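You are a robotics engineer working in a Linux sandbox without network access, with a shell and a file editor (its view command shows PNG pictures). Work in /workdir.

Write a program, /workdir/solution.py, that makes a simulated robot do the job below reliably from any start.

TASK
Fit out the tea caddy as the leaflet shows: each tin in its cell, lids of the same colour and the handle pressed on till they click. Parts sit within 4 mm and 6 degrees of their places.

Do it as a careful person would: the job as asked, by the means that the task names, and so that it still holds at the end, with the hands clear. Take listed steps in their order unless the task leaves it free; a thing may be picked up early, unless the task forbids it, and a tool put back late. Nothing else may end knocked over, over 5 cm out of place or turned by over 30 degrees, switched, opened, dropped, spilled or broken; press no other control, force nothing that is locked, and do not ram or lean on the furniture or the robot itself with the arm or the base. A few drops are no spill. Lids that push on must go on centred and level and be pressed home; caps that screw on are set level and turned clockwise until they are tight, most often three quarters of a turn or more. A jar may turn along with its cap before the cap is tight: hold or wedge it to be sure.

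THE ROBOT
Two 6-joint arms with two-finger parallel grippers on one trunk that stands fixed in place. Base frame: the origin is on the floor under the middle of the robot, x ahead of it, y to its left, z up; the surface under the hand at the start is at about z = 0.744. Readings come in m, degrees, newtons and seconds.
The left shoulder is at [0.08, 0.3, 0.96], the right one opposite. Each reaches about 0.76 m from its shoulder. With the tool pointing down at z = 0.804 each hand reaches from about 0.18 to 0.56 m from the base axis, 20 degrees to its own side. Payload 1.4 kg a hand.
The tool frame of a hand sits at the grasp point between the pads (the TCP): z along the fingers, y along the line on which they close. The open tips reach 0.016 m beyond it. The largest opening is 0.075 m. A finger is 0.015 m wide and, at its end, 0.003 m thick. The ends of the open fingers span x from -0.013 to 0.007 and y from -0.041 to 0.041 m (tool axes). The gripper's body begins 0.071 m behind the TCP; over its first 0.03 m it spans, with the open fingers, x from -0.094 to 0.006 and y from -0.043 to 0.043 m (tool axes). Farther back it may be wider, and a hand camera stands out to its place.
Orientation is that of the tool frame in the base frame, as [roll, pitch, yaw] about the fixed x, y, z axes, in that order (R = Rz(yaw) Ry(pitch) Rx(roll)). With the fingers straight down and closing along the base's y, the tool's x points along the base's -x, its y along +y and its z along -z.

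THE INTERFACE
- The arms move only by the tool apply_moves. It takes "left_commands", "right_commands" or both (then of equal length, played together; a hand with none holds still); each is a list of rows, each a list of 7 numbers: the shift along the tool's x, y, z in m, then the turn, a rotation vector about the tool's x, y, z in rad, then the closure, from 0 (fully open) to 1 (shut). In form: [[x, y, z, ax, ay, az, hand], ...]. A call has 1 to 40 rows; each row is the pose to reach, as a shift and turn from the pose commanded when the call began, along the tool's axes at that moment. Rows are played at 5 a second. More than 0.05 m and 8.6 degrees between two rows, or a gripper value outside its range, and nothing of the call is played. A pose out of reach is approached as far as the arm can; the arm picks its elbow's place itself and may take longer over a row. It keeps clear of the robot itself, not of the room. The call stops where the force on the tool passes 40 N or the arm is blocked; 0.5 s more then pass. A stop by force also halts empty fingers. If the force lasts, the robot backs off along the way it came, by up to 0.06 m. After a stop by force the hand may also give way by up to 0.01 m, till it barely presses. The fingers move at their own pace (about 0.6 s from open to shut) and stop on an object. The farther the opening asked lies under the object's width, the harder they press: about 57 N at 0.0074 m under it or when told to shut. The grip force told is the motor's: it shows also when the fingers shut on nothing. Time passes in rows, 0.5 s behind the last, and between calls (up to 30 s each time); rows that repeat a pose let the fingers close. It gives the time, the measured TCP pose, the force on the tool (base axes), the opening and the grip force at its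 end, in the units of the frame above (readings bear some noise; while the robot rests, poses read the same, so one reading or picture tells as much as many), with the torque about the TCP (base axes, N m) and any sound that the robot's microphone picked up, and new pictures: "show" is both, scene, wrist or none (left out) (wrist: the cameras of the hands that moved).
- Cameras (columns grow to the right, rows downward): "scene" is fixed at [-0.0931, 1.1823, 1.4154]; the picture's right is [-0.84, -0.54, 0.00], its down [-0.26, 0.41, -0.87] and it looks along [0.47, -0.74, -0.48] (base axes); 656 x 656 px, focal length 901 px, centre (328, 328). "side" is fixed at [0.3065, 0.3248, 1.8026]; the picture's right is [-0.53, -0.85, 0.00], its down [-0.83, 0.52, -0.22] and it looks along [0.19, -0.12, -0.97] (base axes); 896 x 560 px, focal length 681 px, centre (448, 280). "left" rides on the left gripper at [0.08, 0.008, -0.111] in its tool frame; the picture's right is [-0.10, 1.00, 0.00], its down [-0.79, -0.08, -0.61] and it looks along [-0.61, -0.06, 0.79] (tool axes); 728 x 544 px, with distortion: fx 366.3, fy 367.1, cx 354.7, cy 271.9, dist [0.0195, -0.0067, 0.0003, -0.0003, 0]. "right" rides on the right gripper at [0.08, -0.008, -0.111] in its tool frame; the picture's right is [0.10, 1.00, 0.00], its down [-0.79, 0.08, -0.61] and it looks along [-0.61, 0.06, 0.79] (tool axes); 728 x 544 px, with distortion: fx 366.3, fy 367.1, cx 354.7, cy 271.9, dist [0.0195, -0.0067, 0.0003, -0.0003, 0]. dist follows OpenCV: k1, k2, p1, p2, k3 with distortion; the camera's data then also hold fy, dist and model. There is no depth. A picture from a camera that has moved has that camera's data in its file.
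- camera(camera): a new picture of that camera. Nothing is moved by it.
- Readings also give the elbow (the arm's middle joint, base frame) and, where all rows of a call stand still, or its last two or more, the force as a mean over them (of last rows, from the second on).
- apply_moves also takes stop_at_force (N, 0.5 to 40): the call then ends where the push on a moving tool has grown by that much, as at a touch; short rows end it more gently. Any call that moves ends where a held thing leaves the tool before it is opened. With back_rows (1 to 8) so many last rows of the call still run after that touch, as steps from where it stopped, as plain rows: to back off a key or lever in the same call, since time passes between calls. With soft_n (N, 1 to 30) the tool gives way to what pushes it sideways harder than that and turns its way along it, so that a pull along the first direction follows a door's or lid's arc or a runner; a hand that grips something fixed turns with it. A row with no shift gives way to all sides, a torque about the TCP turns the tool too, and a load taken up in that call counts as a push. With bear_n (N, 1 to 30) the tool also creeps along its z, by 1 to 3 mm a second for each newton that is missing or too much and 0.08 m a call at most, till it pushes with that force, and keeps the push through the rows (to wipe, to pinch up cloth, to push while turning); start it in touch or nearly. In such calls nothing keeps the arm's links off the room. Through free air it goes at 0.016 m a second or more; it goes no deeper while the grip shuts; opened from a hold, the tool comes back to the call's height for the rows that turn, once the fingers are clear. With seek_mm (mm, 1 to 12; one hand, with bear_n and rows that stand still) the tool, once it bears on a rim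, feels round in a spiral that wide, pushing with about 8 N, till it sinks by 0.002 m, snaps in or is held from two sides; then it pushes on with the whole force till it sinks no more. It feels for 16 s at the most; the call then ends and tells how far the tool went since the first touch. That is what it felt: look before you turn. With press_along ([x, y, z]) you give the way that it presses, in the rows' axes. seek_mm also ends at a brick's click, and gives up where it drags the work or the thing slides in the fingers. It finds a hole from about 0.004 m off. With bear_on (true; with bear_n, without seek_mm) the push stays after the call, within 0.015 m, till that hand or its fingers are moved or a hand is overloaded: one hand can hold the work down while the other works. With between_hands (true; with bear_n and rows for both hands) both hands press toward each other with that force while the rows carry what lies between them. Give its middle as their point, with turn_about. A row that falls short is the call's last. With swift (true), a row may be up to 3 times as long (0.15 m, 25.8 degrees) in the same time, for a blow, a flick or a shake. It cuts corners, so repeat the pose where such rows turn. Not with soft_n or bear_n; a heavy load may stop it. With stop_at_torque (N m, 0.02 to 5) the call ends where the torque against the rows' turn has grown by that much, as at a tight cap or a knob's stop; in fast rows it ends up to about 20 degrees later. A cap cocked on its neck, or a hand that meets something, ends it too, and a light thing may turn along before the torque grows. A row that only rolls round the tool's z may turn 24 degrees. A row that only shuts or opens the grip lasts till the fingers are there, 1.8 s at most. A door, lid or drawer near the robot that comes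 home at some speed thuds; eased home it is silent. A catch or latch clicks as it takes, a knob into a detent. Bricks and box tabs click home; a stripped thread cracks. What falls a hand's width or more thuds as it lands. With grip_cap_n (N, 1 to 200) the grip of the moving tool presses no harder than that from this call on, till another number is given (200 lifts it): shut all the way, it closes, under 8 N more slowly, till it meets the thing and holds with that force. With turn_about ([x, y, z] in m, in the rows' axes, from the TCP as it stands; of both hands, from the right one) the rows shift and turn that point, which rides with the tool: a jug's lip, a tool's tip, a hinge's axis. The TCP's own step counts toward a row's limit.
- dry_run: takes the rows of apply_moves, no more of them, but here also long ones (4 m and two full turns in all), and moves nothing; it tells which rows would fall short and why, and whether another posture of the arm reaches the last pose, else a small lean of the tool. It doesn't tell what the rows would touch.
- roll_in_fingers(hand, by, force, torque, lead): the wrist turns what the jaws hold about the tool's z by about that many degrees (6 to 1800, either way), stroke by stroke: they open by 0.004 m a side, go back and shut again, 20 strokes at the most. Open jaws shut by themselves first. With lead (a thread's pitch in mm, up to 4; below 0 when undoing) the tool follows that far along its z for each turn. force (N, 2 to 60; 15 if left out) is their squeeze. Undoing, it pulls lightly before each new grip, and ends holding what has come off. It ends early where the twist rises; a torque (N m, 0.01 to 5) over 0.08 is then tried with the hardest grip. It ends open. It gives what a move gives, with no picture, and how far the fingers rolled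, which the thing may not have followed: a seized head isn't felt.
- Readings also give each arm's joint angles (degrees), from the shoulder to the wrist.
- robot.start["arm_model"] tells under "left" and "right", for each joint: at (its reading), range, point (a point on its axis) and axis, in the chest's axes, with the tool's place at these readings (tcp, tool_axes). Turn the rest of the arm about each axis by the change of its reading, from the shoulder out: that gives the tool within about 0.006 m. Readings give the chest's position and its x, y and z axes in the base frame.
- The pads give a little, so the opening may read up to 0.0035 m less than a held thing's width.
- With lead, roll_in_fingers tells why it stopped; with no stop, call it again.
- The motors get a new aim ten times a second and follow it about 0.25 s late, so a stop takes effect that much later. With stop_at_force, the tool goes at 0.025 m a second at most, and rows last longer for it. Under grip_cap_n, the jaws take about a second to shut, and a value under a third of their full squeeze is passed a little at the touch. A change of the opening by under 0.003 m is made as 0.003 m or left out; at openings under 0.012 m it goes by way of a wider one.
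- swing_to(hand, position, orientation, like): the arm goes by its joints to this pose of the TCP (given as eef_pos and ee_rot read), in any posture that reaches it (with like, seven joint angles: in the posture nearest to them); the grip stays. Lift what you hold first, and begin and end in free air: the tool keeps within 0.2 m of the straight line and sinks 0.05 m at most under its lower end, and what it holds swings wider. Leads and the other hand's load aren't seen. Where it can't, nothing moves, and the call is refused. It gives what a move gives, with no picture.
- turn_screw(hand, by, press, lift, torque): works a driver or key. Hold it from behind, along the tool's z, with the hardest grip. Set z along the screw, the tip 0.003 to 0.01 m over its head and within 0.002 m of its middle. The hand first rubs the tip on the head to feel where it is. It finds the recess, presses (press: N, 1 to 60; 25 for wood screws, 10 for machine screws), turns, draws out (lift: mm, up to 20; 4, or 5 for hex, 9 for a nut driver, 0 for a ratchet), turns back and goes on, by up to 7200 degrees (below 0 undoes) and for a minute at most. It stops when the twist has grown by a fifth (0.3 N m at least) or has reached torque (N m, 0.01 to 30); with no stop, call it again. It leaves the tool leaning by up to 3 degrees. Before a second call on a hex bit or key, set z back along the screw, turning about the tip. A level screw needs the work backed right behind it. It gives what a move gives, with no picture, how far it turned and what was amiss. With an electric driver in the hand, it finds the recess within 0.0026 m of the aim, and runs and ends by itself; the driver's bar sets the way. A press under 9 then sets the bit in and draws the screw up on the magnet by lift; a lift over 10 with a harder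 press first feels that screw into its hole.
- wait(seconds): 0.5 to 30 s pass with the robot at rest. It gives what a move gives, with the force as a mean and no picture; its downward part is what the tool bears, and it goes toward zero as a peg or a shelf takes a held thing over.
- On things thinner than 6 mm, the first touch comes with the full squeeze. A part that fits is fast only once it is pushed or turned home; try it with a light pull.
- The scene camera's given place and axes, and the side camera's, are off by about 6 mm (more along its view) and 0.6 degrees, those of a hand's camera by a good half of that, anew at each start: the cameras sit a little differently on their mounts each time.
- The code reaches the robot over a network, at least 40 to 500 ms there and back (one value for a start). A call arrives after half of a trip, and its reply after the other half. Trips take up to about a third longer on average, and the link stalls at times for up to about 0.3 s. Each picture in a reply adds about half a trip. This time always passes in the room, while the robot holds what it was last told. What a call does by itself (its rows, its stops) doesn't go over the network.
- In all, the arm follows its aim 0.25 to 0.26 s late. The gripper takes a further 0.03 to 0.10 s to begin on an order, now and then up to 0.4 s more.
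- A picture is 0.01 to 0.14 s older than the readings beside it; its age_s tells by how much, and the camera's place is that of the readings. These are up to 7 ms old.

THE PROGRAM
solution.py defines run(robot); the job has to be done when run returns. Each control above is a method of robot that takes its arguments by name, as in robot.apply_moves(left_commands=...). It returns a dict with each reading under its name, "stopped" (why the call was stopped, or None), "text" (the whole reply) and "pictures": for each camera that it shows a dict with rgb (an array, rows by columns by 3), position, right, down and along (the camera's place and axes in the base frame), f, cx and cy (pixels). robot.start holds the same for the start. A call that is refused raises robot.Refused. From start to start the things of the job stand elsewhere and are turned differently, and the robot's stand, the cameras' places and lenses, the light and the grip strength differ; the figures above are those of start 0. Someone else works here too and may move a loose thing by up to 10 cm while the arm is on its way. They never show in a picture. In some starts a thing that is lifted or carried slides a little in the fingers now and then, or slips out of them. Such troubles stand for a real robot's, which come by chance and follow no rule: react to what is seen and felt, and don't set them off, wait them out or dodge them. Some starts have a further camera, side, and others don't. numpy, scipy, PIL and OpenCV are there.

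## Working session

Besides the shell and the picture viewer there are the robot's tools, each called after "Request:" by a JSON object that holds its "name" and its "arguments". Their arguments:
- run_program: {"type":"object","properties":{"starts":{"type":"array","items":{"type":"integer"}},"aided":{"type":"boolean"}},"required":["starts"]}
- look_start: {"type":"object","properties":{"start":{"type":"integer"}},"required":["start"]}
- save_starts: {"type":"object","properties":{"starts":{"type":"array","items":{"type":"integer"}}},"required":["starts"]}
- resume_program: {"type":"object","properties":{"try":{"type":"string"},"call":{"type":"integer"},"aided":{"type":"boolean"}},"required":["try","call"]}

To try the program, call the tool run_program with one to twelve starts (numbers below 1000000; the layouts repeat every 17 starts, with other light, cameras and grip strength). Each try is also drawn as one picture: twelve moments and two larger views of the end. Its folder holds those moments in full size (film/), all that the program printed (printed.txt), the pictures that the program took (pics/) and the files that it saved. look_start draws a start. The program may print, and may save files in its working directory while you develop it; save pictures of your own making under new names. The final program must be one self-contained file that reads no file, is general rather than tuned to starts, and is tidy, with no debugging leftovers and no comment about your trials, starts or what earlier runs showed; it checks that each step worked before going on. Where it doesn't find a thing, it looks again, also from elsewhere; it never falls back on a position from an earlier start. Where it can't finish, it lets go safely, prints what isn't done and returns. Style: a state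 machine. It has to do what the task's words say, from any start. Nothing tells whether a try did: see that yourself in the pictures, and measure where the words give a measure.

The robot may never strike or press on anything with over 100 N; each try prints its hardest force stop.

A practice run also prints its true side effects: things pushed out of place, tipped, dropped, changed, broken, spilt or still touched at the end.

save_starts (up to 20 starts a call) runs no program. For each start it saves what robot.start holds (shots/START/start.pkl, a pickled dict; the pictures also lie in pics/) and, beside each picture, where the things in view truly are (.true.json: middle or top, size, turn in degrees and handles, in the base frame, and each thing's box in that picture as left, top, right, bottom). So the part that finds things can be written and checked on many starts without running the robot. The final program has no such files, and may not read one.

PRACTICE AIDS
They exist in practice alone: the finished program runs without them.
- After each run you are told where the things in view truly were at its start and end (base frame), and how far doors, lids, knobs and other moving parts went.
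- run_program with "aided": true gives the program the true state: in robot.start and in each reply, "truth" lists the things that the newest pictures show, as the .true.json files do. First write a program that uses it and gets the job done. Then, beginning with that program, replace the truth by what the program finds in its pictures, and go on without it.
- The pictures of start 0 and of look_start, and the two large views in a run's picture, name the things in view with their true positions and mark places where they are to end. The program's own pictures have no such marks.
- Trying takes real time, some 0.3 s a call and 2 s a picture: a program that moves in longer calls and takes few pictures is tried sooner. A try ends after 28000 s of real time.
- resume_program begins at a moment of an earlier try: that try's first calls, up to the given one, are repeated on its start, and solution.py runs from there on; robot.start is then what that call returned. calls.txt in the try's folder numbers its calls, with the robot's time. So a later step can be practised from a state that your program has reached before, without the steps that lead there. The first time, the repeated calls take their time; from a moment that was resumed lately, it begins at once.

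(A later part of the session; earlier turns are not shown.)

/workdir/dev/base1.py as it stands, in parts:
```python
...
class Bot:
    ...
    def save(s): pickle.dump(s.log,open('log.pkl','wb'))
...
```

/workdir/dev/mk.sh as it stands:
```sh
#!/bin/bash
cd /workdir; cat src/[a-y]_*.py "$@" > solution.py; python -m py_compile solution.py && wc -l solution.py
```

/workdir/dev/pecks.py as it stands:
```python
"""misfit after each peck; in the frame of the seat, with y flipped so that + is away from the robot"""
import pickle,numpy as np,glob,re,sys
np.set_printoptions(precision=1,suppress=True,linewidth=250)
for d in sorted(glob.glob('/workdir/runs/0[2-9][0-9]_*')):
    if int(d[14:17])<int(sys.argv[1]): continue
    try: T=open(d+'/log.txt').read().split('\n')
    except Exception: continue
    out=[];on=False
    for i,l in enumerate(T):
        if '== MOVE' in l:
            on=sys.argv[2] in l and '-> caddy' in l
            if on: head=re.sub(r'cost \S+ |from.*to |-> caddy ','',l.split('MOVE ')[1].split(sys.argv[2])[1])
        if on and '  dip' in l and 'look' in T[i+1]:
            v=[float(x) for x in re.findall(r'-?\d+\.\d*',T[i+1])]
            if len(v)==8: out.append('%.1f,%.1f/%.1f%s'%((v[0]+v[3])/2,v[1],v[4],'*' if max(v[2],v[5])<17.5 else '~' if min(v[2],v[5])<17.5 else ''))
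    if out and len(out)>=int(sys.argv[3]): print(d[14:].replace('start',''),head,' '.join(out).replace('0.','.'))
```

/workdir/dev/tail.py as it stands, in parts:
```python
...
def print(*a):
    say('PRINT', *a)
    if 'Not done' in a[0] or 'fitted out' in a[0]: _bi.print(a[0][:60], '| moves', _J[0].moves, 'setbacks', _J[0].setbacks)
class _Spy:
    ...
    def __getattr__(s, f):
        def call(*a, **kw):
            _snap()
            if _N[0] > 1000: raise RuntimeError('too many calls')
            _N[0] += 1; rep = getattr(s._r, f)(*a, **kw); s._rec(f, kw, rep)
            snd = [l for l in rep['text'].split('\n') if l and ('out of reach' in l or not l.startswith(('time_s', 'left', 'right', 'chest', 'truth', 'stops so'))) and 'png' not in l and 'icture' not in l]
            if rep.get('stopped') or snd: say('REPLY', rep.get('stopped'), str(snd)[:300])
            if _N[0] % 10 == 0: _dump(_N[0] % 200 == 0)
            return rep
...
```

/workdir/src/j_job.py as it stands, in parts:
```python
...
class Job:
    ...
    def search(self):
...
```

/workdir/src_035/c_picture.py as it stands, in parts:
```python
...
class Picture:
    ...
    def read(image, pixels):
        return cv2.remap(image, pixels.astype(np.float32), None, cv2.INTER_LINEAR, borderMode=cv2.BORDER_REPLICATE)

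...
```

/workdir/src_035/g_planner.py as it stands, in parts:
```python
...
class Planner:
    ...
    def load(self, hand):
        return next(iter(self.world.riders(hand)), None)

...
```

```bash
cd /workdir && cat src/h_strategy.py
```

```text
# ---------------------------------------------------------------- choosing the next move

@dataclass
class Handling:
    """How a kind of thing is taken. The fingers close along the y of each of its sites, unless they only press."""
    width: float
    opening: float
    parting: float
    tilts: range
    offsets: tuple
    heights: tuple
    spins: int
    lift: float
    sites: tuple = (np.eye(4),)
    rolls: tuple = (0,)
    dodge: tuple = (0, 0)
    squeeze: float = 0.0
    slides: bool = False
    press: float = 0.0

    @cached_property
    def choices(self):
        return grid(range(len(self.sites)), self.tilts, self.offsets, self.heights, self.rolls).T

    @cached_property
    def turns(self):
        return turn("z", np.arange(self.spins) * 2 * np.pi / self.spins)

    @cached_property
    def grips(self):
        """The tool's poses on the thing, by turn and choice."""
        site, tilt, offset, height, roll = self.choices
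        tools = slanted(tilt * DEG) @ turn("z", roll * DEG) @ shift(*-PAD_POINT)
        ends = np.vstack([FINGER_END + (0, side * (self.opening / 2 + 3), 0) for side in SIDES])
        tools = shift(offset, 0, height - carry(tools, ends)[..., 2].min(1)) @ tools
        return self.turns[:, None] @ np.array(self.sites)[site.astype(int)] @ tools

    @cached_property
    def takes(self):
        """The grips as they are made: in the rack, the hand shifts and leans away from what stands behind."""
        return shift(y=-self.dodge[0]) @ turn("x", self.dodge[1] * DEG) @ self.grips

    @cached_property
    def costs(self):
        _, tilt, offset, height, _ = self.choices
        return (tilt / 40) ** 2 + np.abs(offset) / 28 + (height - min(self.heights)) / 15


ACROSS = turn("z", 90 * DEG)
WALLS = tuple(turn("z", k * 90 * DEG) @ shift(y=middle) for k, middle in enumerate((60.7, 95.7) * 2))
HANDLING = {
    DIVIDERS[0]: Handling(5, 24, 13, range(-30, 51, 5), (-60, -48, -12, 0, 12, 48, 60), (22,), 2, 52, dodge=(3.5, 6)),
    **dict.fromkeys(DIVIDERS[1:], Handling(5, 22, 13, range(-30, 51, 5), (-34, -27, -20, 20, 27, 34), (23,), 2, 52,
                                           dodge=(0, 3))),
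    **dict.fromkeys(TINS, Handling(50, 72, 55, range(-16, 69, 6), (0,), (46, 52), 36, 54, squeeze=46)),
    **dict.fromkeys(LIDS, Handling(51, 72, 56, range(-16, 55, 5), (0,), (3,), 36, 28)),
    "handle": Handling(18, 40, 36, range(-30, 51, 5), (-30, -15, 0, 15, 30), (GRIP_HEIGHT - 12,), 2, 34, dodge=(-2, 3)),
    "caddy": Handling(19, 40, 26, range(-20, 61, 10), (-30, 0, 30), (24,), 1, 35, WALLS, slides=True),
    "rack": Handling(0, 70, 70, range(-5, 56, 5), (0,), (RACK_TOP + 2,), 1, 35, (shift(y=-62) @ ACROSS,),
                     slides=True, press=10)}
HOOKING = Handling(0, 70, 70, range(10, 61, 5), (-4, 0, 4, 8), (30, 33), 1, 35, (shift(y=-66) @ ACROSS,), slides=True)
RIGHTING = replace(HANDLING[TINS[0]], opening=68, tilts=range(-150, 151, 10), heights=(30, 40))
NIPPING = replace(HANDLING[TINS[0]], tilts=range(50, 73, 2), offsets=(-8, -4, 0), heights=(49, 52, 55),
                  lift=24, squeeze=43)
DRAGGING = Handling(0, 14, 14, range(58, 79, 5), (-15, -10, -5, 0), (LID_HEIGHT + 2,), 36, 25, rolls=(-90, 90),
                    slides=True, press=4)
RAKING = replace(DRAGGING, tilts=range(52, 77, 3), offsets=(24,))


@dataclass
class Seat:
    """A thing's place on its parent: how deep it goes in, with how much play, and whether it clicks."""
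    parent: str
    pose: np.ndarray
    depth: float = 0.0
    play: float = 5.0
    clicks: bool = False


@dataclass
class Move:
    """The grip is the tool's pose on the thing as it is taken, the hold its pose over the seat."""
    name: str
    hand: str
    handling: Handling
    grip: np.ndarray
    hold: np.ndarray
    seat: Seat
    cost: float


LID_SEAT, HANDLE_SEAT = 61.5, 23.5
STEPS = (*zip(DIVIDERS), TINS[:3], TINS[3:], LIDS, ("handle",))
PARKING_COST, SLIDING_COST, AWKWARD_COST = 3.0, 3.0, 9.0
NO_POINTS = np.zeros((0, 3))


def leaflet(front):
    """Each part's seat; front is 1 if the caddy's label faces its -y, else -1."""
    return {DIVIDERS[0]: Seat("caddy", shift(z=FLOOR), RIM - FLOOR, 0.6),
            **{name: Seat("caddy", shift(side * PITCH / 2, 0, FLOOR) @ ACROSS, RIM - FLOOR, 0.6)
               for name, side in zip(DIVIDERS[1:], SIDES)},
            **{tin: Seat("caddy", shift(*front * cell, FLOOR), RIM - FLOOR, 2.0)
               for tin, cell in zip(TINS, CELLS.values())},
            **{lid: Seat(tin, shift(z=LID_SEAT), TIN_HEIGHT - LID_SEAT, 1.4, True) for lid, tin in zip(LIDS, TINS)},
            "handle": Seat("caddy", shift(z=HANDLE_SEAT), RIM - HANDLE_SEAT, 0.7, True)}


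def stretch(hand, points):
    """A cost for working far from the shoulder or very near it."""
    distance = norm(points[..., :2] - SHOULDER[hand][:2], axis=-1)
    return (np.maximum(distance - 470, 0) / 130) ** 3 + (np.maximum(300 - distance, 0) / 40) ** 2


def outline(name):
    shape = SHAPES[name]
    return Shape.sample(wires(box(*zip(shape.low[:2], shape.high[:2]), 0)))[:, :3]


def feet(name, poses):
    """Points near the table along the middle of a thing in these poses."""
    length, width = SHAPES[name].high[:2]
    return carry(poses, grid(np.linspace(-1, 1, 5) * (length - width), [0], [5]))


def footprint_gap(name, poses, points):
    """How far the points are, seen from above, from a box-shaped thing in each of these poses."""
    shape, local = SHAPES[name], carry(inv(poses), points)
    return norm(np.maximum(np.maximum(shape.low - local, local - shape.high), 0)[..., :2], axis=-1)


class Strategy:
    """Picks the next move. Where a part is out of reach, it or the rack or the caddy is first brought nearer."""

    def __init__(self, planner):
        self.planner, self.world, self.ground = planner, planner.world, planner.ground
        self.seats, self.todo = leaflet(1), []
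        self.goals, self.begun, self.arranged = {}, [], False
        self.visited = {name: [] for name in SHAPES}

    def handling(self, name):
        if name in TINS and lean(self.world.pose(name)) > 45 * DEG:
            return RIGHTING
        if name in RACKED and name in self.loose():
            return replace(HANDLING[name], dodge=(0, 0))
        return HOOKING if name == "rack" and DIVIDERS[-1] in self.world.riders(name) else HANDLING[name]

    def loose(self):
        return [name for name in self.world.riders("table") if name in self.seats]

    def in_caddy(self, name):
        seat = self.seats[name]
        return seat.pose if seat.parent == "caddy" else self.in_caddy(seat.parent) @ seat.pose

    def next_move(self, todo):
        self.todo = todo
        move = None if self.arranged else self.rearranging()
        self.arranged = not move
        move = move or self.fitting() or self.rearranging(urgency=10)
        if move:
            self.visited[move.name].append(self.world.pose(move.name))
            self.begun = [] if move.seat.depth else self.begun
        return move

    def fitting(self):
        """The move for a part of the leaflet's next step, far seats first, or one that prepares it."""
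        step = [name for name in next(step for step in STEPS if self.todo[0] in step) if name in self.todo]
        step.sort(key=lambda name: -(self.world.pose("caddy") @ self.in_caddy(name))[0, 3])
        for name in step:
            move = self.best_move(name, [(self.seats[name], 0)])
            if move:
                awkward = [name] if move.cost > AWKWARD_COST and name in self.loose() else []
                return next(filter(None, map(self.fetching, awkward + self.walled_in(move))), move)
        for name in step:
            move = (self.handling(name) is not RIGHTING and self.unblocking(name, [(self.seats[name], 0)])
                    or name in self.loose() and self.fetching(name))
            if move:
                return move
        return None

    def best_move(self, name, seats, handling=None, ignoring=()):
        """The cheapest way to take a thing to one of the seats, each of which comes with a cost."""
        world, pose_costs, handling, moves = self.world, self.planner.pose_costs, handling or self.handling(name), []
        start, fitted = world.pose(name), {"caddy", *self.seats} - {*self.todo, *self.loose()}
        ignoring = {*ignoring, *fitted} if "caddy" in ignoring else set(ignoring)
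        dodged = set(world.riders("rack")) - {name} if name in world.riders("rack") else set()
        for hand in HANDS:
            taking = pose_costs(hand, start @ handling.takes, handling.opening, handling.lift, dodged | ignoring)
            usable = np.isfinite(taking).any(0)
            taking = (taking + handling.costs)[:, usable]
            takes, grips = handling.takes[:, usable], handling.grips[:, usable]
            for seat, extra in seats:
                if taking.min(initial=np.inf) + extra >= min([move.cost for move in moves], default=np.inf):
                    break
                goal = world.pose(seat.parent) @ seat.pose
                gone = {name, *world.riders(name), *(ignoring - fitted if seat.depth else ignoring)}
                giving = pose_costs(hand, goal @ grips, handling.parting, handling.lift, gone)
                if seat.depth:
                    giving += unsteadiness(world.joints_for(hand, goal @ grips), seat.play)
                if handling.slides:
                    halfway = part_way(start, goal, 0.5) @ grips
                    costs = taking + np.maximum(giving, pose_costs(hand, halfway, handling.parting, 0, gone))
                else:
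                    costs = taking + giving.min(0)
                spin, choice = np.unravel_index(costs.argmin(), costs.shape)
                if np.isfinite(costs.min()):
                    turned = seat.pose @ handling.turns[0 if handling.slides else giving[:, choice].argmin()]
                    moves.append(Move(name, hand, handling, takes[spin, choice], grips[spin * handling.slides, choice],
                                      replace(seat, pose=turned), costs.min() + extra))
        return min(moves, key=lambda move: move.cost, default=None)

    def redirected(self, move, seats):
        """The move to the first free one of the seats that the hand can bring its load to as it holds it."""
        world, handling = self.world, move.handling
        for seat in seats:
            goal = world.pose(seat.parent) @ seat.pose
            costs = self.planner.pose_costs(move.hand, goal @ handling.turns @ inv(world.bodies[move.name].pose),
                                            handling.parting, handling.lift, (move.name,))
            free = seat.depth or world.clearance(feet(move.name, goal), world.riders("table"), 80).min() > 30
            if free and np.isfinite(costs.min()):
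                return replace(move, seat=replace(seat, pose=seat.pose @ handling.turns[costs.argmin()]))
        return None

    def unblocking(self, name, seats, handling=None):
        """A move that clears away something which keeps the hand from taking a thing to one of the seats."""
        world = self.world
        others = [other for other in self.loose() if other != name]
        if name in self.loose() and not self.goals:
            others += ["rack", *world.riders("rack"), "caddy"]
        move = self.best_move(name, seats, handling, others)
        if move is None:
            return None
        for other in others[::-1]:
            rest = [each for each in others if each != other]
            easier = self.swept(move, other)[0] > 3 and move or self.best_move(name, seats, handling, rest)
            move, others = (easier, rest) if easier else (move, others)
        for other in others:
            points = self.swept(move, other)[1]
            aside = self.best_move(other, self.spots(other, keep_off=points)) if other in (*TINS, *LIDS, "handle") \
                else self.rearranging(points)
            if aside:
                return aside
        return None

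    def swept(self, move, other):
        """How near the arm comes to another thing where a move is low, and the points that it passes there."""
        world, shares = self.world, np.linspace(0, 1, 5 if move.handling.slides else 2)[:, None]
        start, goal = world.pose(move.name) @ move.grip, world.pose(move.seat.parent) @ move.seat.pose @ move.hold
        joints = np.array(self.planner.descent(move.hand, part_way(start, goal, shares), move.handling.lift))
        gaps, points = hand_clearance(world, move.hand, joints, move.handling.opening, set(SHAPES) - {other})
        return gaps.min(), points[0].reshape(-1, 3)

    def moving(self, name, seats, handling=None):
        return self.best_move(name, seats, handling) or self.unblocking(name, seats, handling)

    def walled_in(self, move):
        """The far things that no hand could get at any more after this move."""
        trial = self.world.copy()
        trial.put(move.name, move.seat.parent, move.seat.pose, spread())

        def within_reach(world, name):
            movable = {*self.loose(), "rack", *world.riders("rack")} - {name, move.name}
            return any(np.isfinite(Planner(world, self.ground).pose_costs(
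                hand, world.pose(name) @ handling.grips, handling.opening, handling.lift, movable)).any()
                for handling, hand in product((HANDLING[name], NIPPING if name in TINS else DRAGGING), HANDS))

        return [name for name in self.loose() if name != move.name
                and min(stretch(hand, self.world.pose(name)[:3, 3]) for hand in HANDS) > 1
                and not within_reach(trial, name) and within_reach(self.world, name)]

    def righting(self, name):
        """A move that stands a toppled tin up, or else lays it down where it can be taken more nearly end-on."""
        spots = self.spots(name, count=40)
        beds = [(Seat("table", spot.pose @ turn("z", yaw * DEG) @ shift(-15) @ TOPPLED), cost)
                for (spot, cost), yaw in product(spots, range(0, 360, 45))]
        poses = self.world.pose("table") @ np.reshape([bed.pose for bed, _ in beds], (-1, 1, 1, 4, 4))
        at_present, onward = (np.min([self.planner.pose_costs(hand, tools, RIGHTING.opening, RIGHTING.lift, [name])
                                      + RIGHTING.costs for hand in HANDS], (0, -2, -1))
                              for tools in (self.world.pose(name) @ RIGHTING.grips, poses @ RIGHTING.grips[::18]))
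        beds = [(bed, cost + 2 * more) for (bed, cost), more in zip(beds, onward) if more < at_present - 0.5]
        return self.moving(name, spots + sorted(beds, key=lambda bed: bed[1]))

    def fetching(self, name):
        """A move that brings a thing nearer."""
        if self.handling(name) is RIGHTING:
            return self.righting(name)
        spots = self.spots(name, nearer=True)
        move = self.moving(name, spots)
        if name in RACKED or move and move.cost < AWKWARD_COST:
            return move
        if name in LIDS:
            spots = self.spots(name, nearer=True, dragged=True)
            return self.moving(name, spots, RAKING) or self.moving(name, spots, DRAGGING) or move
        return self.moving(name, spots, NIPPING) or move

    def spots(self, name, nearer=False, dragged=False, keep_off=NO_POINTS, count=20):
        """Free places on the table for a tin, a lid or the handle, the best first; none where it has been twice."""
        world, here, table = self.world, self.world.pose(name), self.world.pose("table")
        poses = table @ shift(*self.ground.cells.T) @ turn("z", heading(here))
        poses = poses[self.ground.room(feet(name, poses)).min(1) > 34]
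        places, points = np.vstack([here[:3, 3], poses[:, :3, 3]]), feet(name, poses)
        if dragged:
            points += np.linspace(0, 0.8, 5)[:, None] * (feet(name, here) - points)
        cell = (self.goals.get("caddy", world.pose("caddy")) @ self.in_caddy(name))[:3, 3]
        at_present, *onward = np.min([stretch(hand, places) + stretch(hand, cell) for hand in HANDS], 0)
        gaps = world.clearance(points, [other for other in world.riders("table") if other != name], 80).ravel()
        for thing, goal in self.goals.items():
            gaps = np.minimum(gaps, self.sweep_gap(thing, goal, points.reshape(-1, 3)) - 8)
        low = keep_off[keep_off[:, 2] < table[2, 3] + SHAPES[name].high[2] + 15]
        gaps = np.minimum(gaps, KDTree(low[:, :2]).query(points[..., :2])[0].ravel() - 10)
        gaps, ways = gaps.reshape(-1, 5).min(1), norm(places[1:] - places[0], axis=1)
        costs = onward + ways / 300 + 3 * np.exp((38 - gaps) / 8)
        costs[(gaps < 38) | (nearer & (onward > at_present - 0.2)) | (dragged & (ways > 130))] = np.inf
        costs[sum(alike(former, poses, 35, 180) for former in self.visited[name]) > 1] = np.inf
        spots = []
        while len(spots) < count and np.isfinite(costs.min(initial=np.inf)):
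            best = poses[costs.argmin()]
            spots.append((Seat("table", inv(table) @ best, play=SHAPES[name].high[1] / 6), costs.min()))
            costs[norm(places[1:] - best[:3, 3], axis=1) < 35] = np.inf
        return spots

    def sweep_gap(self, name, goals, points):
        return np.min([footprint_gap(name, part_way(self.world.pose(name), goals, share), points)
                       for share in (0.25, 0.5, 0.75, 1)], 0)

    def in_the_way(self, name, goals, other):
        """Whether a slide to each goal would come too near a loose thing."""
        points = feet(other, self.world.pose(other))
        margin = np.minimum(footprint_gap(name, self.world.pose(name), points) - 2, 33)
        return (self.sweep_gap(name, goals, points) < margin).any(-1)

    def rearranging(self, keep_off=NO_POINTS, urgency=1):
        """The next move towards the arrangement that was begun, or else towards the best that can be."""
        candidates = chain(self.begun, islice(self.arrangements(keep_off, urgency), 8))
        move = next(filter(None, map(self.towards, candidates)), None)
        self.begun, self.goals = [self.goals] if move and move.name not in self.goals else [], {}
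        return move

    def towards(self, goals):
        """The first slide to these goals, or a move that clears its way."""
        seats = {name: [(Seat("table", inv(self.world.pose("table")) @ goal), 0)] for name, goal in goals.items()}
        slides = [self.best_move(name, seats[name], ignoring={*self.loose(), *goals} - {name}) for name in goals]
        if not all(slides):
            return None
        self.goals, name = goals, slides[0].name
        clearing = [other for other in self.loose() if self.in_the_way(name, goals[name], other)]
        if not clearing:
            return self.moving(name, seats[name])
        passed = self.swept(slides[0], name)[1]
        return next(filter(None, (self.moving(each, self.spots(each, keep_off=passed)) for each in clearing)), None)

    def restoring(self, name, home):
        """The slide that takes a thing back to where it stood, unless it is still near there."""
        way = (self.world.bodies[name].pose - home)[:3, 3]
        seats = [(Seat("table", shift(*short * unit(way)) @ home), short / 10) for short in range(0, 31, 10)]
        return self.best_move(name, seats) if norm(way) > 40 else None

    def reach_costs(self, name, poses, holder=None):
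        """For each pose of a thing, the postures' cost for each hand and grip that its holder leaves room for."""
        handling, costs, cramped = self.handling(name), [], False
        grips, opening = (handling.takes, handling.opening) if holder == "rack" else (handling.grips, handling.parting)
        if holder:
            points, margins = finger_probes(opening)
            points = carry((self.world.bodies[name].pose if holder == "rack" else self.in_caddy(name)) @ grips, points)
            cramped = (np.minimum(SHAPES[holder].distance(points), points[..., 2]) < margins + 0.5).any(-1)
        for hand in HANDS:
            low, high = (self.world.joints_for(hand, shift(z=z) @ poses[:, None, None] @ grips)
                         for z in (0, handling.lift))
            cost = np.where(cramped, np.inf, np.maximum(posture_cost(low), posture_cost(high)))
            if holder == "caddy":
                cost += unsteadiness(low, self.seats[name].play)
            costs.append(cost.min(1) + handling.costs / 2)
        return np.hstack(costs)

    def slides(self, name, poses):
        """Of these poses, the present one and those to which a thing can be slid, with their costs."""
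        start = self.world.pose(name)
        rims = carry(poses, outline(name))
        costs = SLIDING_COST + norm(rims - carry(start, outline(name)), axis=-1).mean(1) / 100
        costs += 0.3 * (self.ground.room(rims) == 0).sum(1)
        useful = (costs < 12) & ~alike(poses, start, 10, 5)
        poses, costs = poses[useful], costs[useful]
        costs += (self.reach_costs(name, poses) + self.reach_costs(name, start[None])).min(1)
        return np.vstack([start[None], poses[np.isfinite(costs)]]), np.r_[0, costs[np.isfinite(costs)]]

    def arrangements(self, keep_off, urgency):
        """Places for the caddy and the rack that are off the low points and save work in all, the best first.

        The work for the next part counts as many times as the urgency says.
        """
        caddy, rack = self.world.pose("caddy"), self.world.pose("rack")
        x, y, yaw = grid(range(-220, 41, 20), range(-160, 161, 20), (-24, -12, 0, 12, 24)).T
        caddies, rack_rim = shift(x, y) @ caddy @ turn("z", yaw * DEG), carry(rack, outline("rack"))
        margin = min(footprint_gap("caddy", caddy, rack_rim).min() - 1, 12)
        caddies, caddy_costs = self.slides("caddy", caddies[self.sweep_gap("caddy", caddies, rack_rim).min(1) > margin])
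        racks, rack_costs = self.slides("rack", rack @ shift(y=-np.arange(20, 300, 10)))
        low = keep_off[keep_off[:, 2] < caddy[2, 3] + RIM + 4]
        caddy_costs[(footprint_gap("caddy", caddies, low) < 10).any(1)] = np.inf
        rack_costs[(footprint_gap("rack", racks, low) < 10).any(1)] = np.inf
        gaps = footprint_gap("caddy", caddies[:, None], carry(racks, outline("rack"))).min(-1)
        costs = np.where(np.minimum.accumulate(gaps, 1) > margin, caddy_costs[:, None] + rack_costs, np.inf)
        for name in self.todo:
            seats, weight = caddies @ self.in_caddy(name), urgency if name == self.todo[0] else 1
            if name in self.world.riders("rack"):
                taking = self.reach_costs(name, racks @ self.world.bodies[name].pose, "rack")
                costs += weight * np.minimum((self.reach_costs(name, seats, "caddy")[:, None] + taking).min(-1), 40)
            elif name in self.loose():
                giving = np.array([stretch(hand, seats[:, None, :3, 3]) for hand in HANDS])
                taking = np.array([stretch(hand, self.world.pose(name)[None, None, :3, 3]) for hand in HANDS])
                parked = giving.min(0) + PARKING_COST
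                blocked = self.in_the_way("caddy", caddies, name)[:, None] | self.in_the_way("rack", racks, name)
                costs += weight * np.where(blocked, parked, np.minimum((giving + taking).min(0) - taking.min(), parked))
        while costs.min() < costs[0, 0]:
            best = np.unravel_index(costs.argmin(), costs.shape)
            yield {name: poses[k] for name, poses, k in zip(("caddy", "rack"), (caddies, racks), best) if k}
            if best[0]:
                costs[1:][norm(caddies[1:, :3, 3] - caddies[best[0], :3, 3], axis=1) < 30] = np.inf
            else:
                costs[0, best[1]:] = np.inf
```

```bash
cd /workdir && cat > /tmp/far.py <<'EOF'
import json, glob, numpy as np
for s in range(97):
    th = {}
    for f in glob.glob(f'shots/{s}/pics/*.true.json'):
        for t in json.load(open(f))['things']:
            th[t['name']] = t
    far = []
    for n, t in th.items():
        if 'tin' in n:
            c = np.array(t['centre'][:2]); d = min(np.hypot(*(c - (0.08, y))) for y in (0.3, -0.3))
            if d > 0.72 or d < 0.17: far.append('%s%s %.2f(%.2f,%.2f)' % (n[:2], 'L' if 'lid' in n else 'T', d, *c))
    if far: print(s, s % 17, far)
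EOF
python /tmp/far.py
```

```text
1 1 ['grT 0.72(0.69,0.69)']
5 5 ['reT 0.73(0.77,0.05)']
10 10 ['blL 0.73(0.79,-0.16)']
11 11 ['orT 0.75(0.80,-0.10)', 'blL 0.11(0.16,-0.22)']
18 1 ['grT 0.85(0.90,0.06)', 'blL 0.13(0.20,-0.29)']
22 5 ['reL 0.15(0.22,0.24)']
30 13 ['orL 0.72(0.80,-0.21)']
35 1 ['grT 0.96(1.02,0.15)', 'yeT 0.74(0.81,0.16)', 'orT 0.82(0.90,0.26)']
39 5 ['reT 0.73(0.77,0.05)']
44 10 ['blL 0.73(0.79,-0.16)']
45 11 ['orT 0.75(0.80,-0.10)', 'blL 0.11(0.16,-0.22)']
47 13 ['orL 0.72(0.80,-0.21)']
49 15 ['grT 0.78(0.82,-0.04)', 'orL 0.16(0.24,-0.31)']
52 1 ['grT 0.94(0.98,0.00)', 'yeT 0.74(0.76,0.01)', 'orT 0.79(0.85,0.11)']
56 5 ['reT 0.73(0.77,0.05)']
61 10 ['blL 0.73(0.79,-0.16)']
62 11 ['orT 0.75(0.80,-0.10)', 'blL 0.11(0.16,-0.22)']
64 13 ['orL 0.72(0.80,-0.21)']
73 5 ['reT 0.73(0.77,0.05)']
78 10 ['blL 0.73(0.79,-0.16)']
86 1 ['grT 0.94(0.98,0.00)', 'yeT 0.74(0.76,0.01)', 'orT 0.79(0.85,0.11)']
90 5 ['reT 0.73(0.77,0.05)']
95 10 ['blL 0.73(0.79,-0.16)']
```

```bash
cd /workdir && cp solution.py dev/solution_036.py && ls runs/036_start1002/pics/*.png | sed 's/.*\///' | sort -n | awk -F_ '$1>520' | tr '\n' ' ' | sed 's/.png//g; s/_left/l/g; s/_right/r/g'; sed -i 's/_N\[0\] > 1000/_N[0] > 1500/' dev/tail.py; dev/mk.sh dev/tail.py && OMP_NUM_THREADS=1 python dev/fake.py 33 | tail -3
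```

```text
527l 527r 530r 539l 539r 544l 544r 548l 548r 558l 558r 567l 567r 569l 569r 572l 572r 581l 581r 585l 585r 587l 587r 593l 593r 595l 595r 599l 599r 602l 602r 604l 604r 614l 614r 619l 619r 626l 626r 628l 628r 630l 630r 634l 634r 638l 638r 640l 640r 644l 644r 646l 646r 652l 652r 655l 655r 657l 657r 659l 659r 661l 661r 666l 666r 672l 672r 675l 675r 681l 681r 683l 683r 685l 685r 693l 693r 697l 697r 702l 702r 705l 705r 707l 707r 716l 716r 719l 719r 729l 729r 735l 735r 737l 737r 739l 739r 744l 744r 749l 749r 754l 754r 760l 760r 762l 762r 764l 764r 766l 766r 775l 775r 781l 781r 783l 783r 785l 785r 787l 787r 798l 798r 806l 806r 808l 808r 812l 812r 819l 819r 821l 821r 824l 824r 826l 826r 828l 828r 835l 835r 837l 837r 849l 849r 855l 855r 857l 857r 859l 859r 867l 867r 870l 870r 878l 878r 884l 884r 887l 887r 889l 889r 897l 897r 901l 901r 910l 910r 916l 916r 918l 918r 920l 920r 928l 928r 936l 936r 944l 944r 946l 946r 948l 948r 955l 955r 957l 957r 959l 959r 969l 969r 971l 971r 974l 974r 979l 979r 982l 982r 988l 988r 992l 992r 997l 997r 999l 999r 1001l 1001r 1005l 1005r 1010l 1010r 1012l 1012r 1015l 1015r 1017l 1017r 1027l 1027r 1029l 1029r 1033l 1033r 1035l 1035r 1037l 1037r 1044l 1044r 1046l 1046r 1048l 1048r 1058l 1058r 1060l 1060r 1062l 1062r 1064l 1064r 1070l 1070r 1074l 1074r 1074_scene 2395 solution.py
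The caddy is fitted out. | moves 17 setbacks 0
[277 588] == MOVE yellow lid right -> yellow tin cost 7.7 tilt 44 from [ 665. -110.] to [500.  67.]
[353 751] PRINT The caddy is fitted out.
```

Request:
{"name": "run_program", "arguments": {"starts": [1002], "aided": true}}

```text
start 1002: the program ran to its end; ended at 1170 s after 493 calls; force stops 0; side effects: none; picture: runs/037_start1002/film.png
truly, at the start (base frame, m): tea caddy middle [0.529, 0.007, 0.752], turned 89.0 degrees; long divider middle [0.507, -0.235, 0.754], turned -100.0 degrees; short divider middle [0.429, -0.221, 0.754], turned -100.0 degrees; short divider middle [0.468, -0.228, 0.754], turned -100.0 degrees; green tea tin middle [0.632, 0.293, 0.766], turned -26.0 degrees; red tea tin middle [0.442, 0.346, 0.766], turned 94.0 degrees; yellow tea tin middle [0.459, 0.265, 0.766], turned -13.0 degrees; blue tea tin middle [0.758, 0.318, 0.766], turned -97.0 degrees; orange tea tin middle [0.659, 0.008, 0.766], turned -160.0 degrees; purple tea tin middle [0.718, 0.12, 0.766], turned -73.0 degrees; green tin lid middle [0.367, -0.124, 0.737], turned 75.0 degrees; red tin lid middle [0.466, 0.177, 0.737], turned 157.0 degrees; yellow tin lid middle [0.665, -0.11, 0.737], turned 134.0 degrees; blue tin lid middle [0.317, -0.224, 0.737], turned 169.0 degrees; orange tin lid middle [0.389, -0.385, 0.737], turned -58.0 degrees; purple tin lid middle [0.409, 0.094, 0.737], turned 13.0 degrees
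truly, at the end (base frame, m): tea caddy middle [0.512, 0.004, 0.752], turned 91.0 degrees; long divider middle [0.511, 0.004, 0.755], turned -89.0 degrees; short divider middle [0.511, 0.033, 0.755], turned -179.0 degrees; short divider middle [0.512, -0.026, 0.755], turned -179.0 degrees; green tea tin middle [0.481, -0.056, 0.772], turned -73.0 degrees; red tea tin middle [0.48, 0.005, 0.772], turned 167.0 degrees; yellow tea tin middle [0.48, 0.061, 0.772], turned 146.0 degrees; blue tea tin middle [0.54, -0.057, 0.772], turned -95.0 degrees; orange tea tin middle [0.539, 0.002, 0.772], turned 122.0 degrees; purple tea tin middle [0.538, 0.065, 0.772], turned -72.0 degrees; green tin lid middle [0.481, -0.056, 0.806], turned 127.0 degrees; red tin lid middle [0.48, 0.005, 0.806], turned 131.0 degrees; yellow tin lid middle [0.48, 0.061, 0.806], turned 126.0 degrees; blue tin lid middle [0.54, -0.057, 0.806], turned 130.0 degrees; orange tin lid middle [0.539, 0.002, 0.806], turned 63.0 degrees; purple tin lid middle [0.538, 0.065, 0.806], turned 23.0 degrees
The caddy is fitted out. | moves 18 setbacks 1
```

```bash
cd /workdir && grep PRINT runs/037_start1002/log.txt; python dev/pecks.py 37 2>/dev/null | tail -3; python - <<'EOF'
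from PIL import Image, ImageDraw
ns=[569,587,702,1048]
sh=Image.new('RGB',(728*2,544*2))
for i,(n,c) in enumerate([(569,'left'),(569,'right'),(821,'left'),(1048,'left')]):
    im=Image.open(f'/workdir/runs/036_start1002/pics/{n}_{c}.png'); ImageDraw.Draw(im).text((3,3),f'{n}{c}',fill='yellow'); sh.paste(im,(728*(i%2),544*(i//2)))
sh.save('/workdir/v/a.png')
EOF
```

```text
[160 372] PRINT LIFT: stopped in row 10 (left hand): the held thing left the tool; the commanded pose is now the measured one
[493 1170] PRINT The caddy is fitted out.
```

View /workdir/v/a.png

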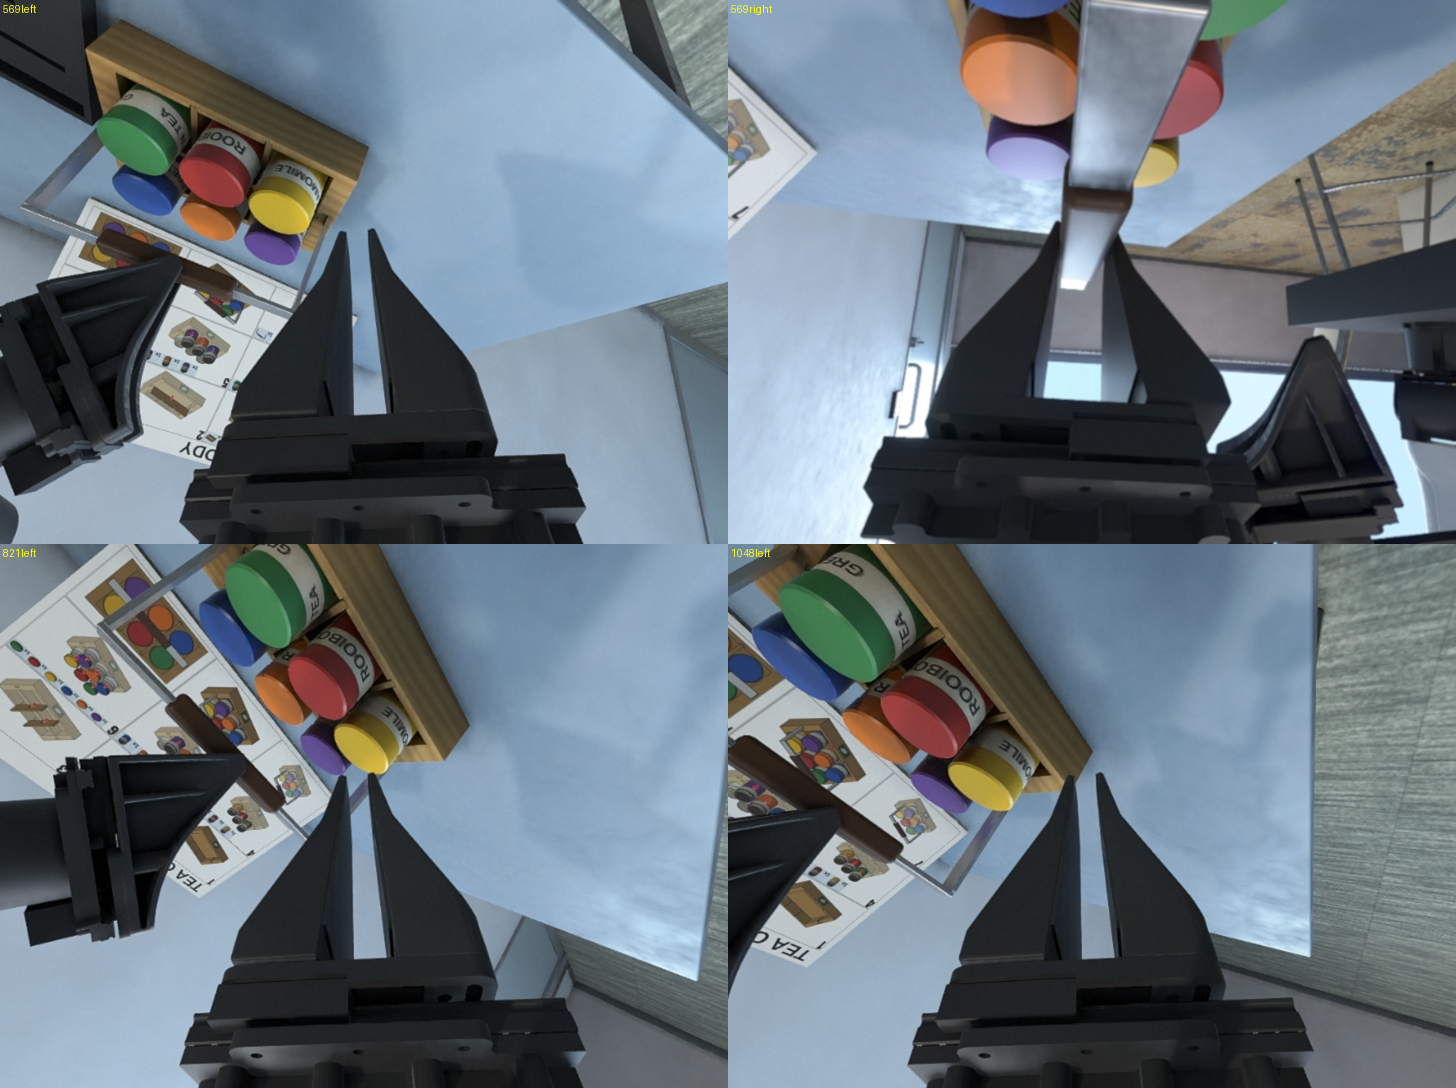

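```bash
cd /workdir && cat > /tmp/hp.py <<'EOF'
import glob, re, sys
rows=[]
for f in sorted(glob.glob('runs/0[23][0-9]_start*/log.txt')):
    if int(f[5:8])<28: continue
    L=open(f).read().split('\n')
    idx=[i for i,l in enumerate(L) if '== MOVE handle' in l and '-> caddy' in l]
    if not idx: continue
    seg=L[idx[-1]:]
    dips=sum('  dip' in l for l in seg)
    m=re.search(r'handle (\w+) -> caddy cost ([\d.]+) tilt (\d+)', seg[0])
    rows.append((int(m[3]), dips, f[5:8]+'_'+f.split('start')[1].split('/')[0], m[1][0]))
rows.sort()
print(' '.join('%d:%d%s'%(t,d,'(%s)'%n if d>3 else '') for t,d,n,h in rows))
EOF
python /tmp/hp.py; grep -n "handle\|GRIP_HEIGHT\|SOCKET" src/b_shapes.py | head -20; sed -n '/def viewpoint/,/^$/p' src/g_planner.py
```

```text
6:1 6:1 10:1 10:1 10:1 10:11(032_125) 15:1 20:1 20:1 20:1 20:1 25:1 25:1 25:1 25:1 30:1 30:1 30:1 30:2 30:2 30:7(035_146) 35:1 35:1 35:1 35:1 35:1 35:1 35:1 35:6(032_128) 40:1 40:1 40:1 40:1 40:1 40:1 40:1 40:1 40:2 45:1 45:1 45:1 45:1 45:1 45:1 45:2 45:3 45:3 45:12(032_126) 50:1 50:1 50:1 50:1 50:1 50:1 50:2 50:2 50:2 50:3 50:4(029_102)
91:DIVIDER_HEIGHT, TIN_HEIGHT, LID_HEIGHT, GRIP_HEIGHT = 38.0, 71.1, 14.0, 101.2
133:def handle_shape():
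134:    legs = [box((side * 96.7, side * 100.7), 8, (0, GRIP_HEIGHT + 2)) for side in SIDES]
135:    bar, grip = (box(x, y, (GRIP_HEIGHT - z, GRIP_HEIGHT + z)) for x, y, z in ((100.7, 8, 2), (49.3, 8.9, 6.4)))
137:                 paint={"brown": np.vstack([grid(range(-44, 45, 11), (-8.9, 8.9), [GRIP_HEIGHT]),
138:                                            grid(range(-44, 45, 11), [0], [GRIP_HEIGHT + 6.4])])})
191:RACKED = dict(zip((*DIVIDERS, "handle"), (0, -40, -80, 40)))
197:          "handle": handle_shape()}
    def viewpoint(self, hand, picture, points, axis, others):
        """A posture from which the camera sees the points about along the axis, clear of the other arm's postures."""
        world, count, middle = self.world, 30000, points.mean(0)
        bearing = np.arctan2(*(middle - SHOULDER[hand])[1::-1]) + RANDOM.uniform(-1.5, 1.5, count)
        distance = RANDOM.uniform(220, 470, count)
        aim = to_pose(np.c_[np.zeros((count, 3)), RANDOM.uniform((-0.55, 0.15, -1), (0.55, 0.6, 1), (count, 3))])
        tools = (shift(*middle) @ turn("z", bearing) @ slanted(RANDOM.uniform(0.2, 1.15, count)) @ shift(z=-distance)
                 @ aim @ shift(*-world.bodies[picture.camera].pose[:3, 3]))
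        joints = world.joints_for(hand, tools)
        good = posture_cost(joints) < 1.2
        for other in others:
            good[good] = self.arm_gap(hand, joints[good], other) > 35
        good &= np.cumsum(good) <= 400
        views = middle - carry(tools[good], [world.bodies[picture.camera].pose[:3, 3]])[:, 0]
        merits = np.minimum(np.abs(unit(views) @ axis), 0.75) - distance[good] / 1000
        order = np.argsort(-merits)
        order = order[self.crowding(hand, joints[good][order], 10) < 0.004][:50]
        trial, best, best_score = world.copy(), None, -np.inf
        for posture, merit in zip(joints[good][order], merits[order]):
            trial.stance.update({hand: (posture, 0), OTHER[hand]: (others[0], 0)})
            score = merit + 1.5 * trial.in_sight(picture, points).mean()
            if score > best_score:
                best, best_score = posture, score
        return best
```

```bash
cd /workdir && for r in 032_start126 032_start125 035_start146; do echo "#### $r"; awk '/== MOVE handle/{buf=""} {buf=buf"\n"$0} END{print buf}' runs/$r/log.txt | awk '/MOVE|PRINT|LOWER/{print} prev ~ /  dip|  push/ && /look/{print (prev ~ /dip/ ? "D" : "P") $0} {prev=$0}' | sed 's/look [lr]* //; s/  */ /g' | cut -c1-110 | head -32; done
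```

```text
#### 032_start126
[465 1089] == MOVE handle right -> caddy cost 1.9 tilt 45 from [ 554. -204.] to [527. 45.]
D[496 1168] ca ra ha 11 [-0.4 -0.1 20.2 -0.4 -0.6 19.7] lean [0.1 0.1]
D[507 1193] ca ra ha 10 [-0.2 -0.3 20.3 -0.2 -0.4 18.9] lean [0.4 0.2]
D[513 1205] ca ra ha 9 [-0.2 1.2 21. -0.2 1.3 19.7] lean [0.4 0.2]
D[526 1232] ca ra ha 10 [-0.1 -0.5 20.5 -0.1 -0.4 18.5] lean [0.6 0.3]
D[535 1252] ca ra ha 10 [ 0.5 0.7 21.3 0.5 0.9 19.3] lean [0.6 0. ]
D[544 1270] ca ra ha 10 [-1.2 -0.1 20.7 -1.2 -0.7 19.1] lean [0.4 0.3]
D[552 1285] ca ra ha 10 [ 0.4 -0.5 21. 0.3 -0.6 18.7] lean [0.7 0.3]
D[557 1294] ca ra ha 10 [-0.8 1.3 21.4 -0.8 1.1 19. ] lean [0.7 0.1]
D[564 1309] ca ra ha 10 [ 0.3 1.6 21.3 0.3 1.7 19.9] lean [0.4 0.4]
D[572 1327] ca ra ha 10 [-0.3 -0.7 20.1 -0.3 -1.3 18.4] lean [0.5 0.3]
[573 1330] PRINT ENTER: the handle doesn't go in
D[586 1360] ca ra ha 12 [ 0.1 0.1 19.9 0.1 -0.6 20.2] lean [-0.1 0. ]
D[594 1378] ca ra ha 12 [-0.4 -0. 17. -0.4 -0.2 17. ] lean [0. 0.1]
[594 1378] LOWER
[601 1391] == MOVE rack right -> table cost 2.9 tilt 15 from [ 514. -206.] to [ 620. -198.]
[621 1433] PRINT The caddy is fitted out.
#### 032_start125
[511 1160] == MOVE handle right -> caddy cost 0.3 tilt 10 from [ 370. -270.] to [456. -6.]
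D[540 1232] ca ha 11 [-0.6 0.2 20.1 -0.6 -0.3 19.4] lean [0.2 0. ]
D[551 1254] ca ha 11 [ 0.5 0.1 21.1 0.5 -1. 20.7] lean [0.1 0.3]
D[567 1288] ca ha 11 [-0.2 1.5 21.4 -0.2 0.5 21. ] lean [ 0.1 -0.1]
D[574 1302] ca ha 11 [-0.1 -0. 20.7 -0.1 -0.9 20.3] lean [ 0.1 -0.2]
D[592 1340] ca ha 11 [ 0.7 0.2 21. 0.7 0.3 20.7] lean [0.1 0.1]
D[608 1374] ca ha 11 [-1.1 0. 20.7 -1.1 -0.4 21.2] lean [-0.1 0. ]
D[633 1428] ca ha 11 [ 0.7 -0.9 20.8 0.7 -0.9 20.9] lean [-0. 0.]
D[649 1463] ca ha 11 [-0.6 1.5 20.8 -0.6 1.2 21.6] lean [-0.2 -0.1]
D[671 1509] ca ha 11 [ 0.6 0.8 20.7 0.6 1.2 21.6] lean [-0.2 0. ]
D[686 1540] ca ha 11 [-0.7 -0.2 20.5 -0.7 -0.1 20.5] lean [ 0. -0.1]
[687 1542] PRINT ENTER: the handle doesn't go in
D[698 1568] ca ra ha 12 [-0.4 -0.5 19.8 -0.4 0.6 19.7] lean [0. 0.2]
P[700 1573] ca ra ha 12 [ 0.6 -0.6 10.6 0.6 -0.7 11.7] lean [-0.3 0.8]
[700 1573] LOWER
[711 1599] PRINT The caddy is fitted out.
#### 035_start146
[642 1700] == MOVE handle right -> caddy cost 0.7 tilt 30 from [ 379. -200.] to [459. 73.]
D[681 1812] ca ra ha 12 [-0.5 1. 20.8 -0.5 1.2 19.3] lean [0.4 0.4]
P[683 1817] ca ra ha 12 [-0.5 1. 20.8 -0.5 1.1 19. ] lean [0.5 0.4]
D[708 1882] ca ra ha 12 [-2.8 3.3 22.6 -2.9 2.9 20.8] lean [ 0.5 -0.3]
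D[727 1930] ca ra ha 12 [-0.7 1.7 21. -0.7 1.3 19.8] lean [ 0.3 -0. ]
D[739 1959] ca ra ha 12 [ 0. 0.3 20.5 0. -0.2 19.9] lean [0.2 0.1]
P[741 1964] ca ra ha 12 [-0.7 1.3 21. -0.7 0.8 19.8] lean [ 0.3 -0.1]
D[760 2013] ca ra ha 12 [-0.2 1.3 21. -0.2 0.9 19.6] lean [ 0.4 -0.1]
P[762 2018] ca ra ha 12 [-0.3 1.4 20.9 -0.3 0.9 19.3] lean [ 0.5 -0.1]
D[787 2085] ca ra ha 12 [-2.7 0.8 21.9 -2.7 0.5 20.9] lean [ 0.3 -0. ]
D[807 2138] ca ra ha 12 [-0.7 0.6 21.1 -0.7 0.9 19.9] lean [ 0.3 -0.2]
P[809 2143] ca ra ha 12 [-0.7 -0.3 10.7 -0.8 1.3 8.2] lean [ 0.7 -0.6]
[809 2143] LOWER
[820 2173] PRINT The caddy is fitted out.
```

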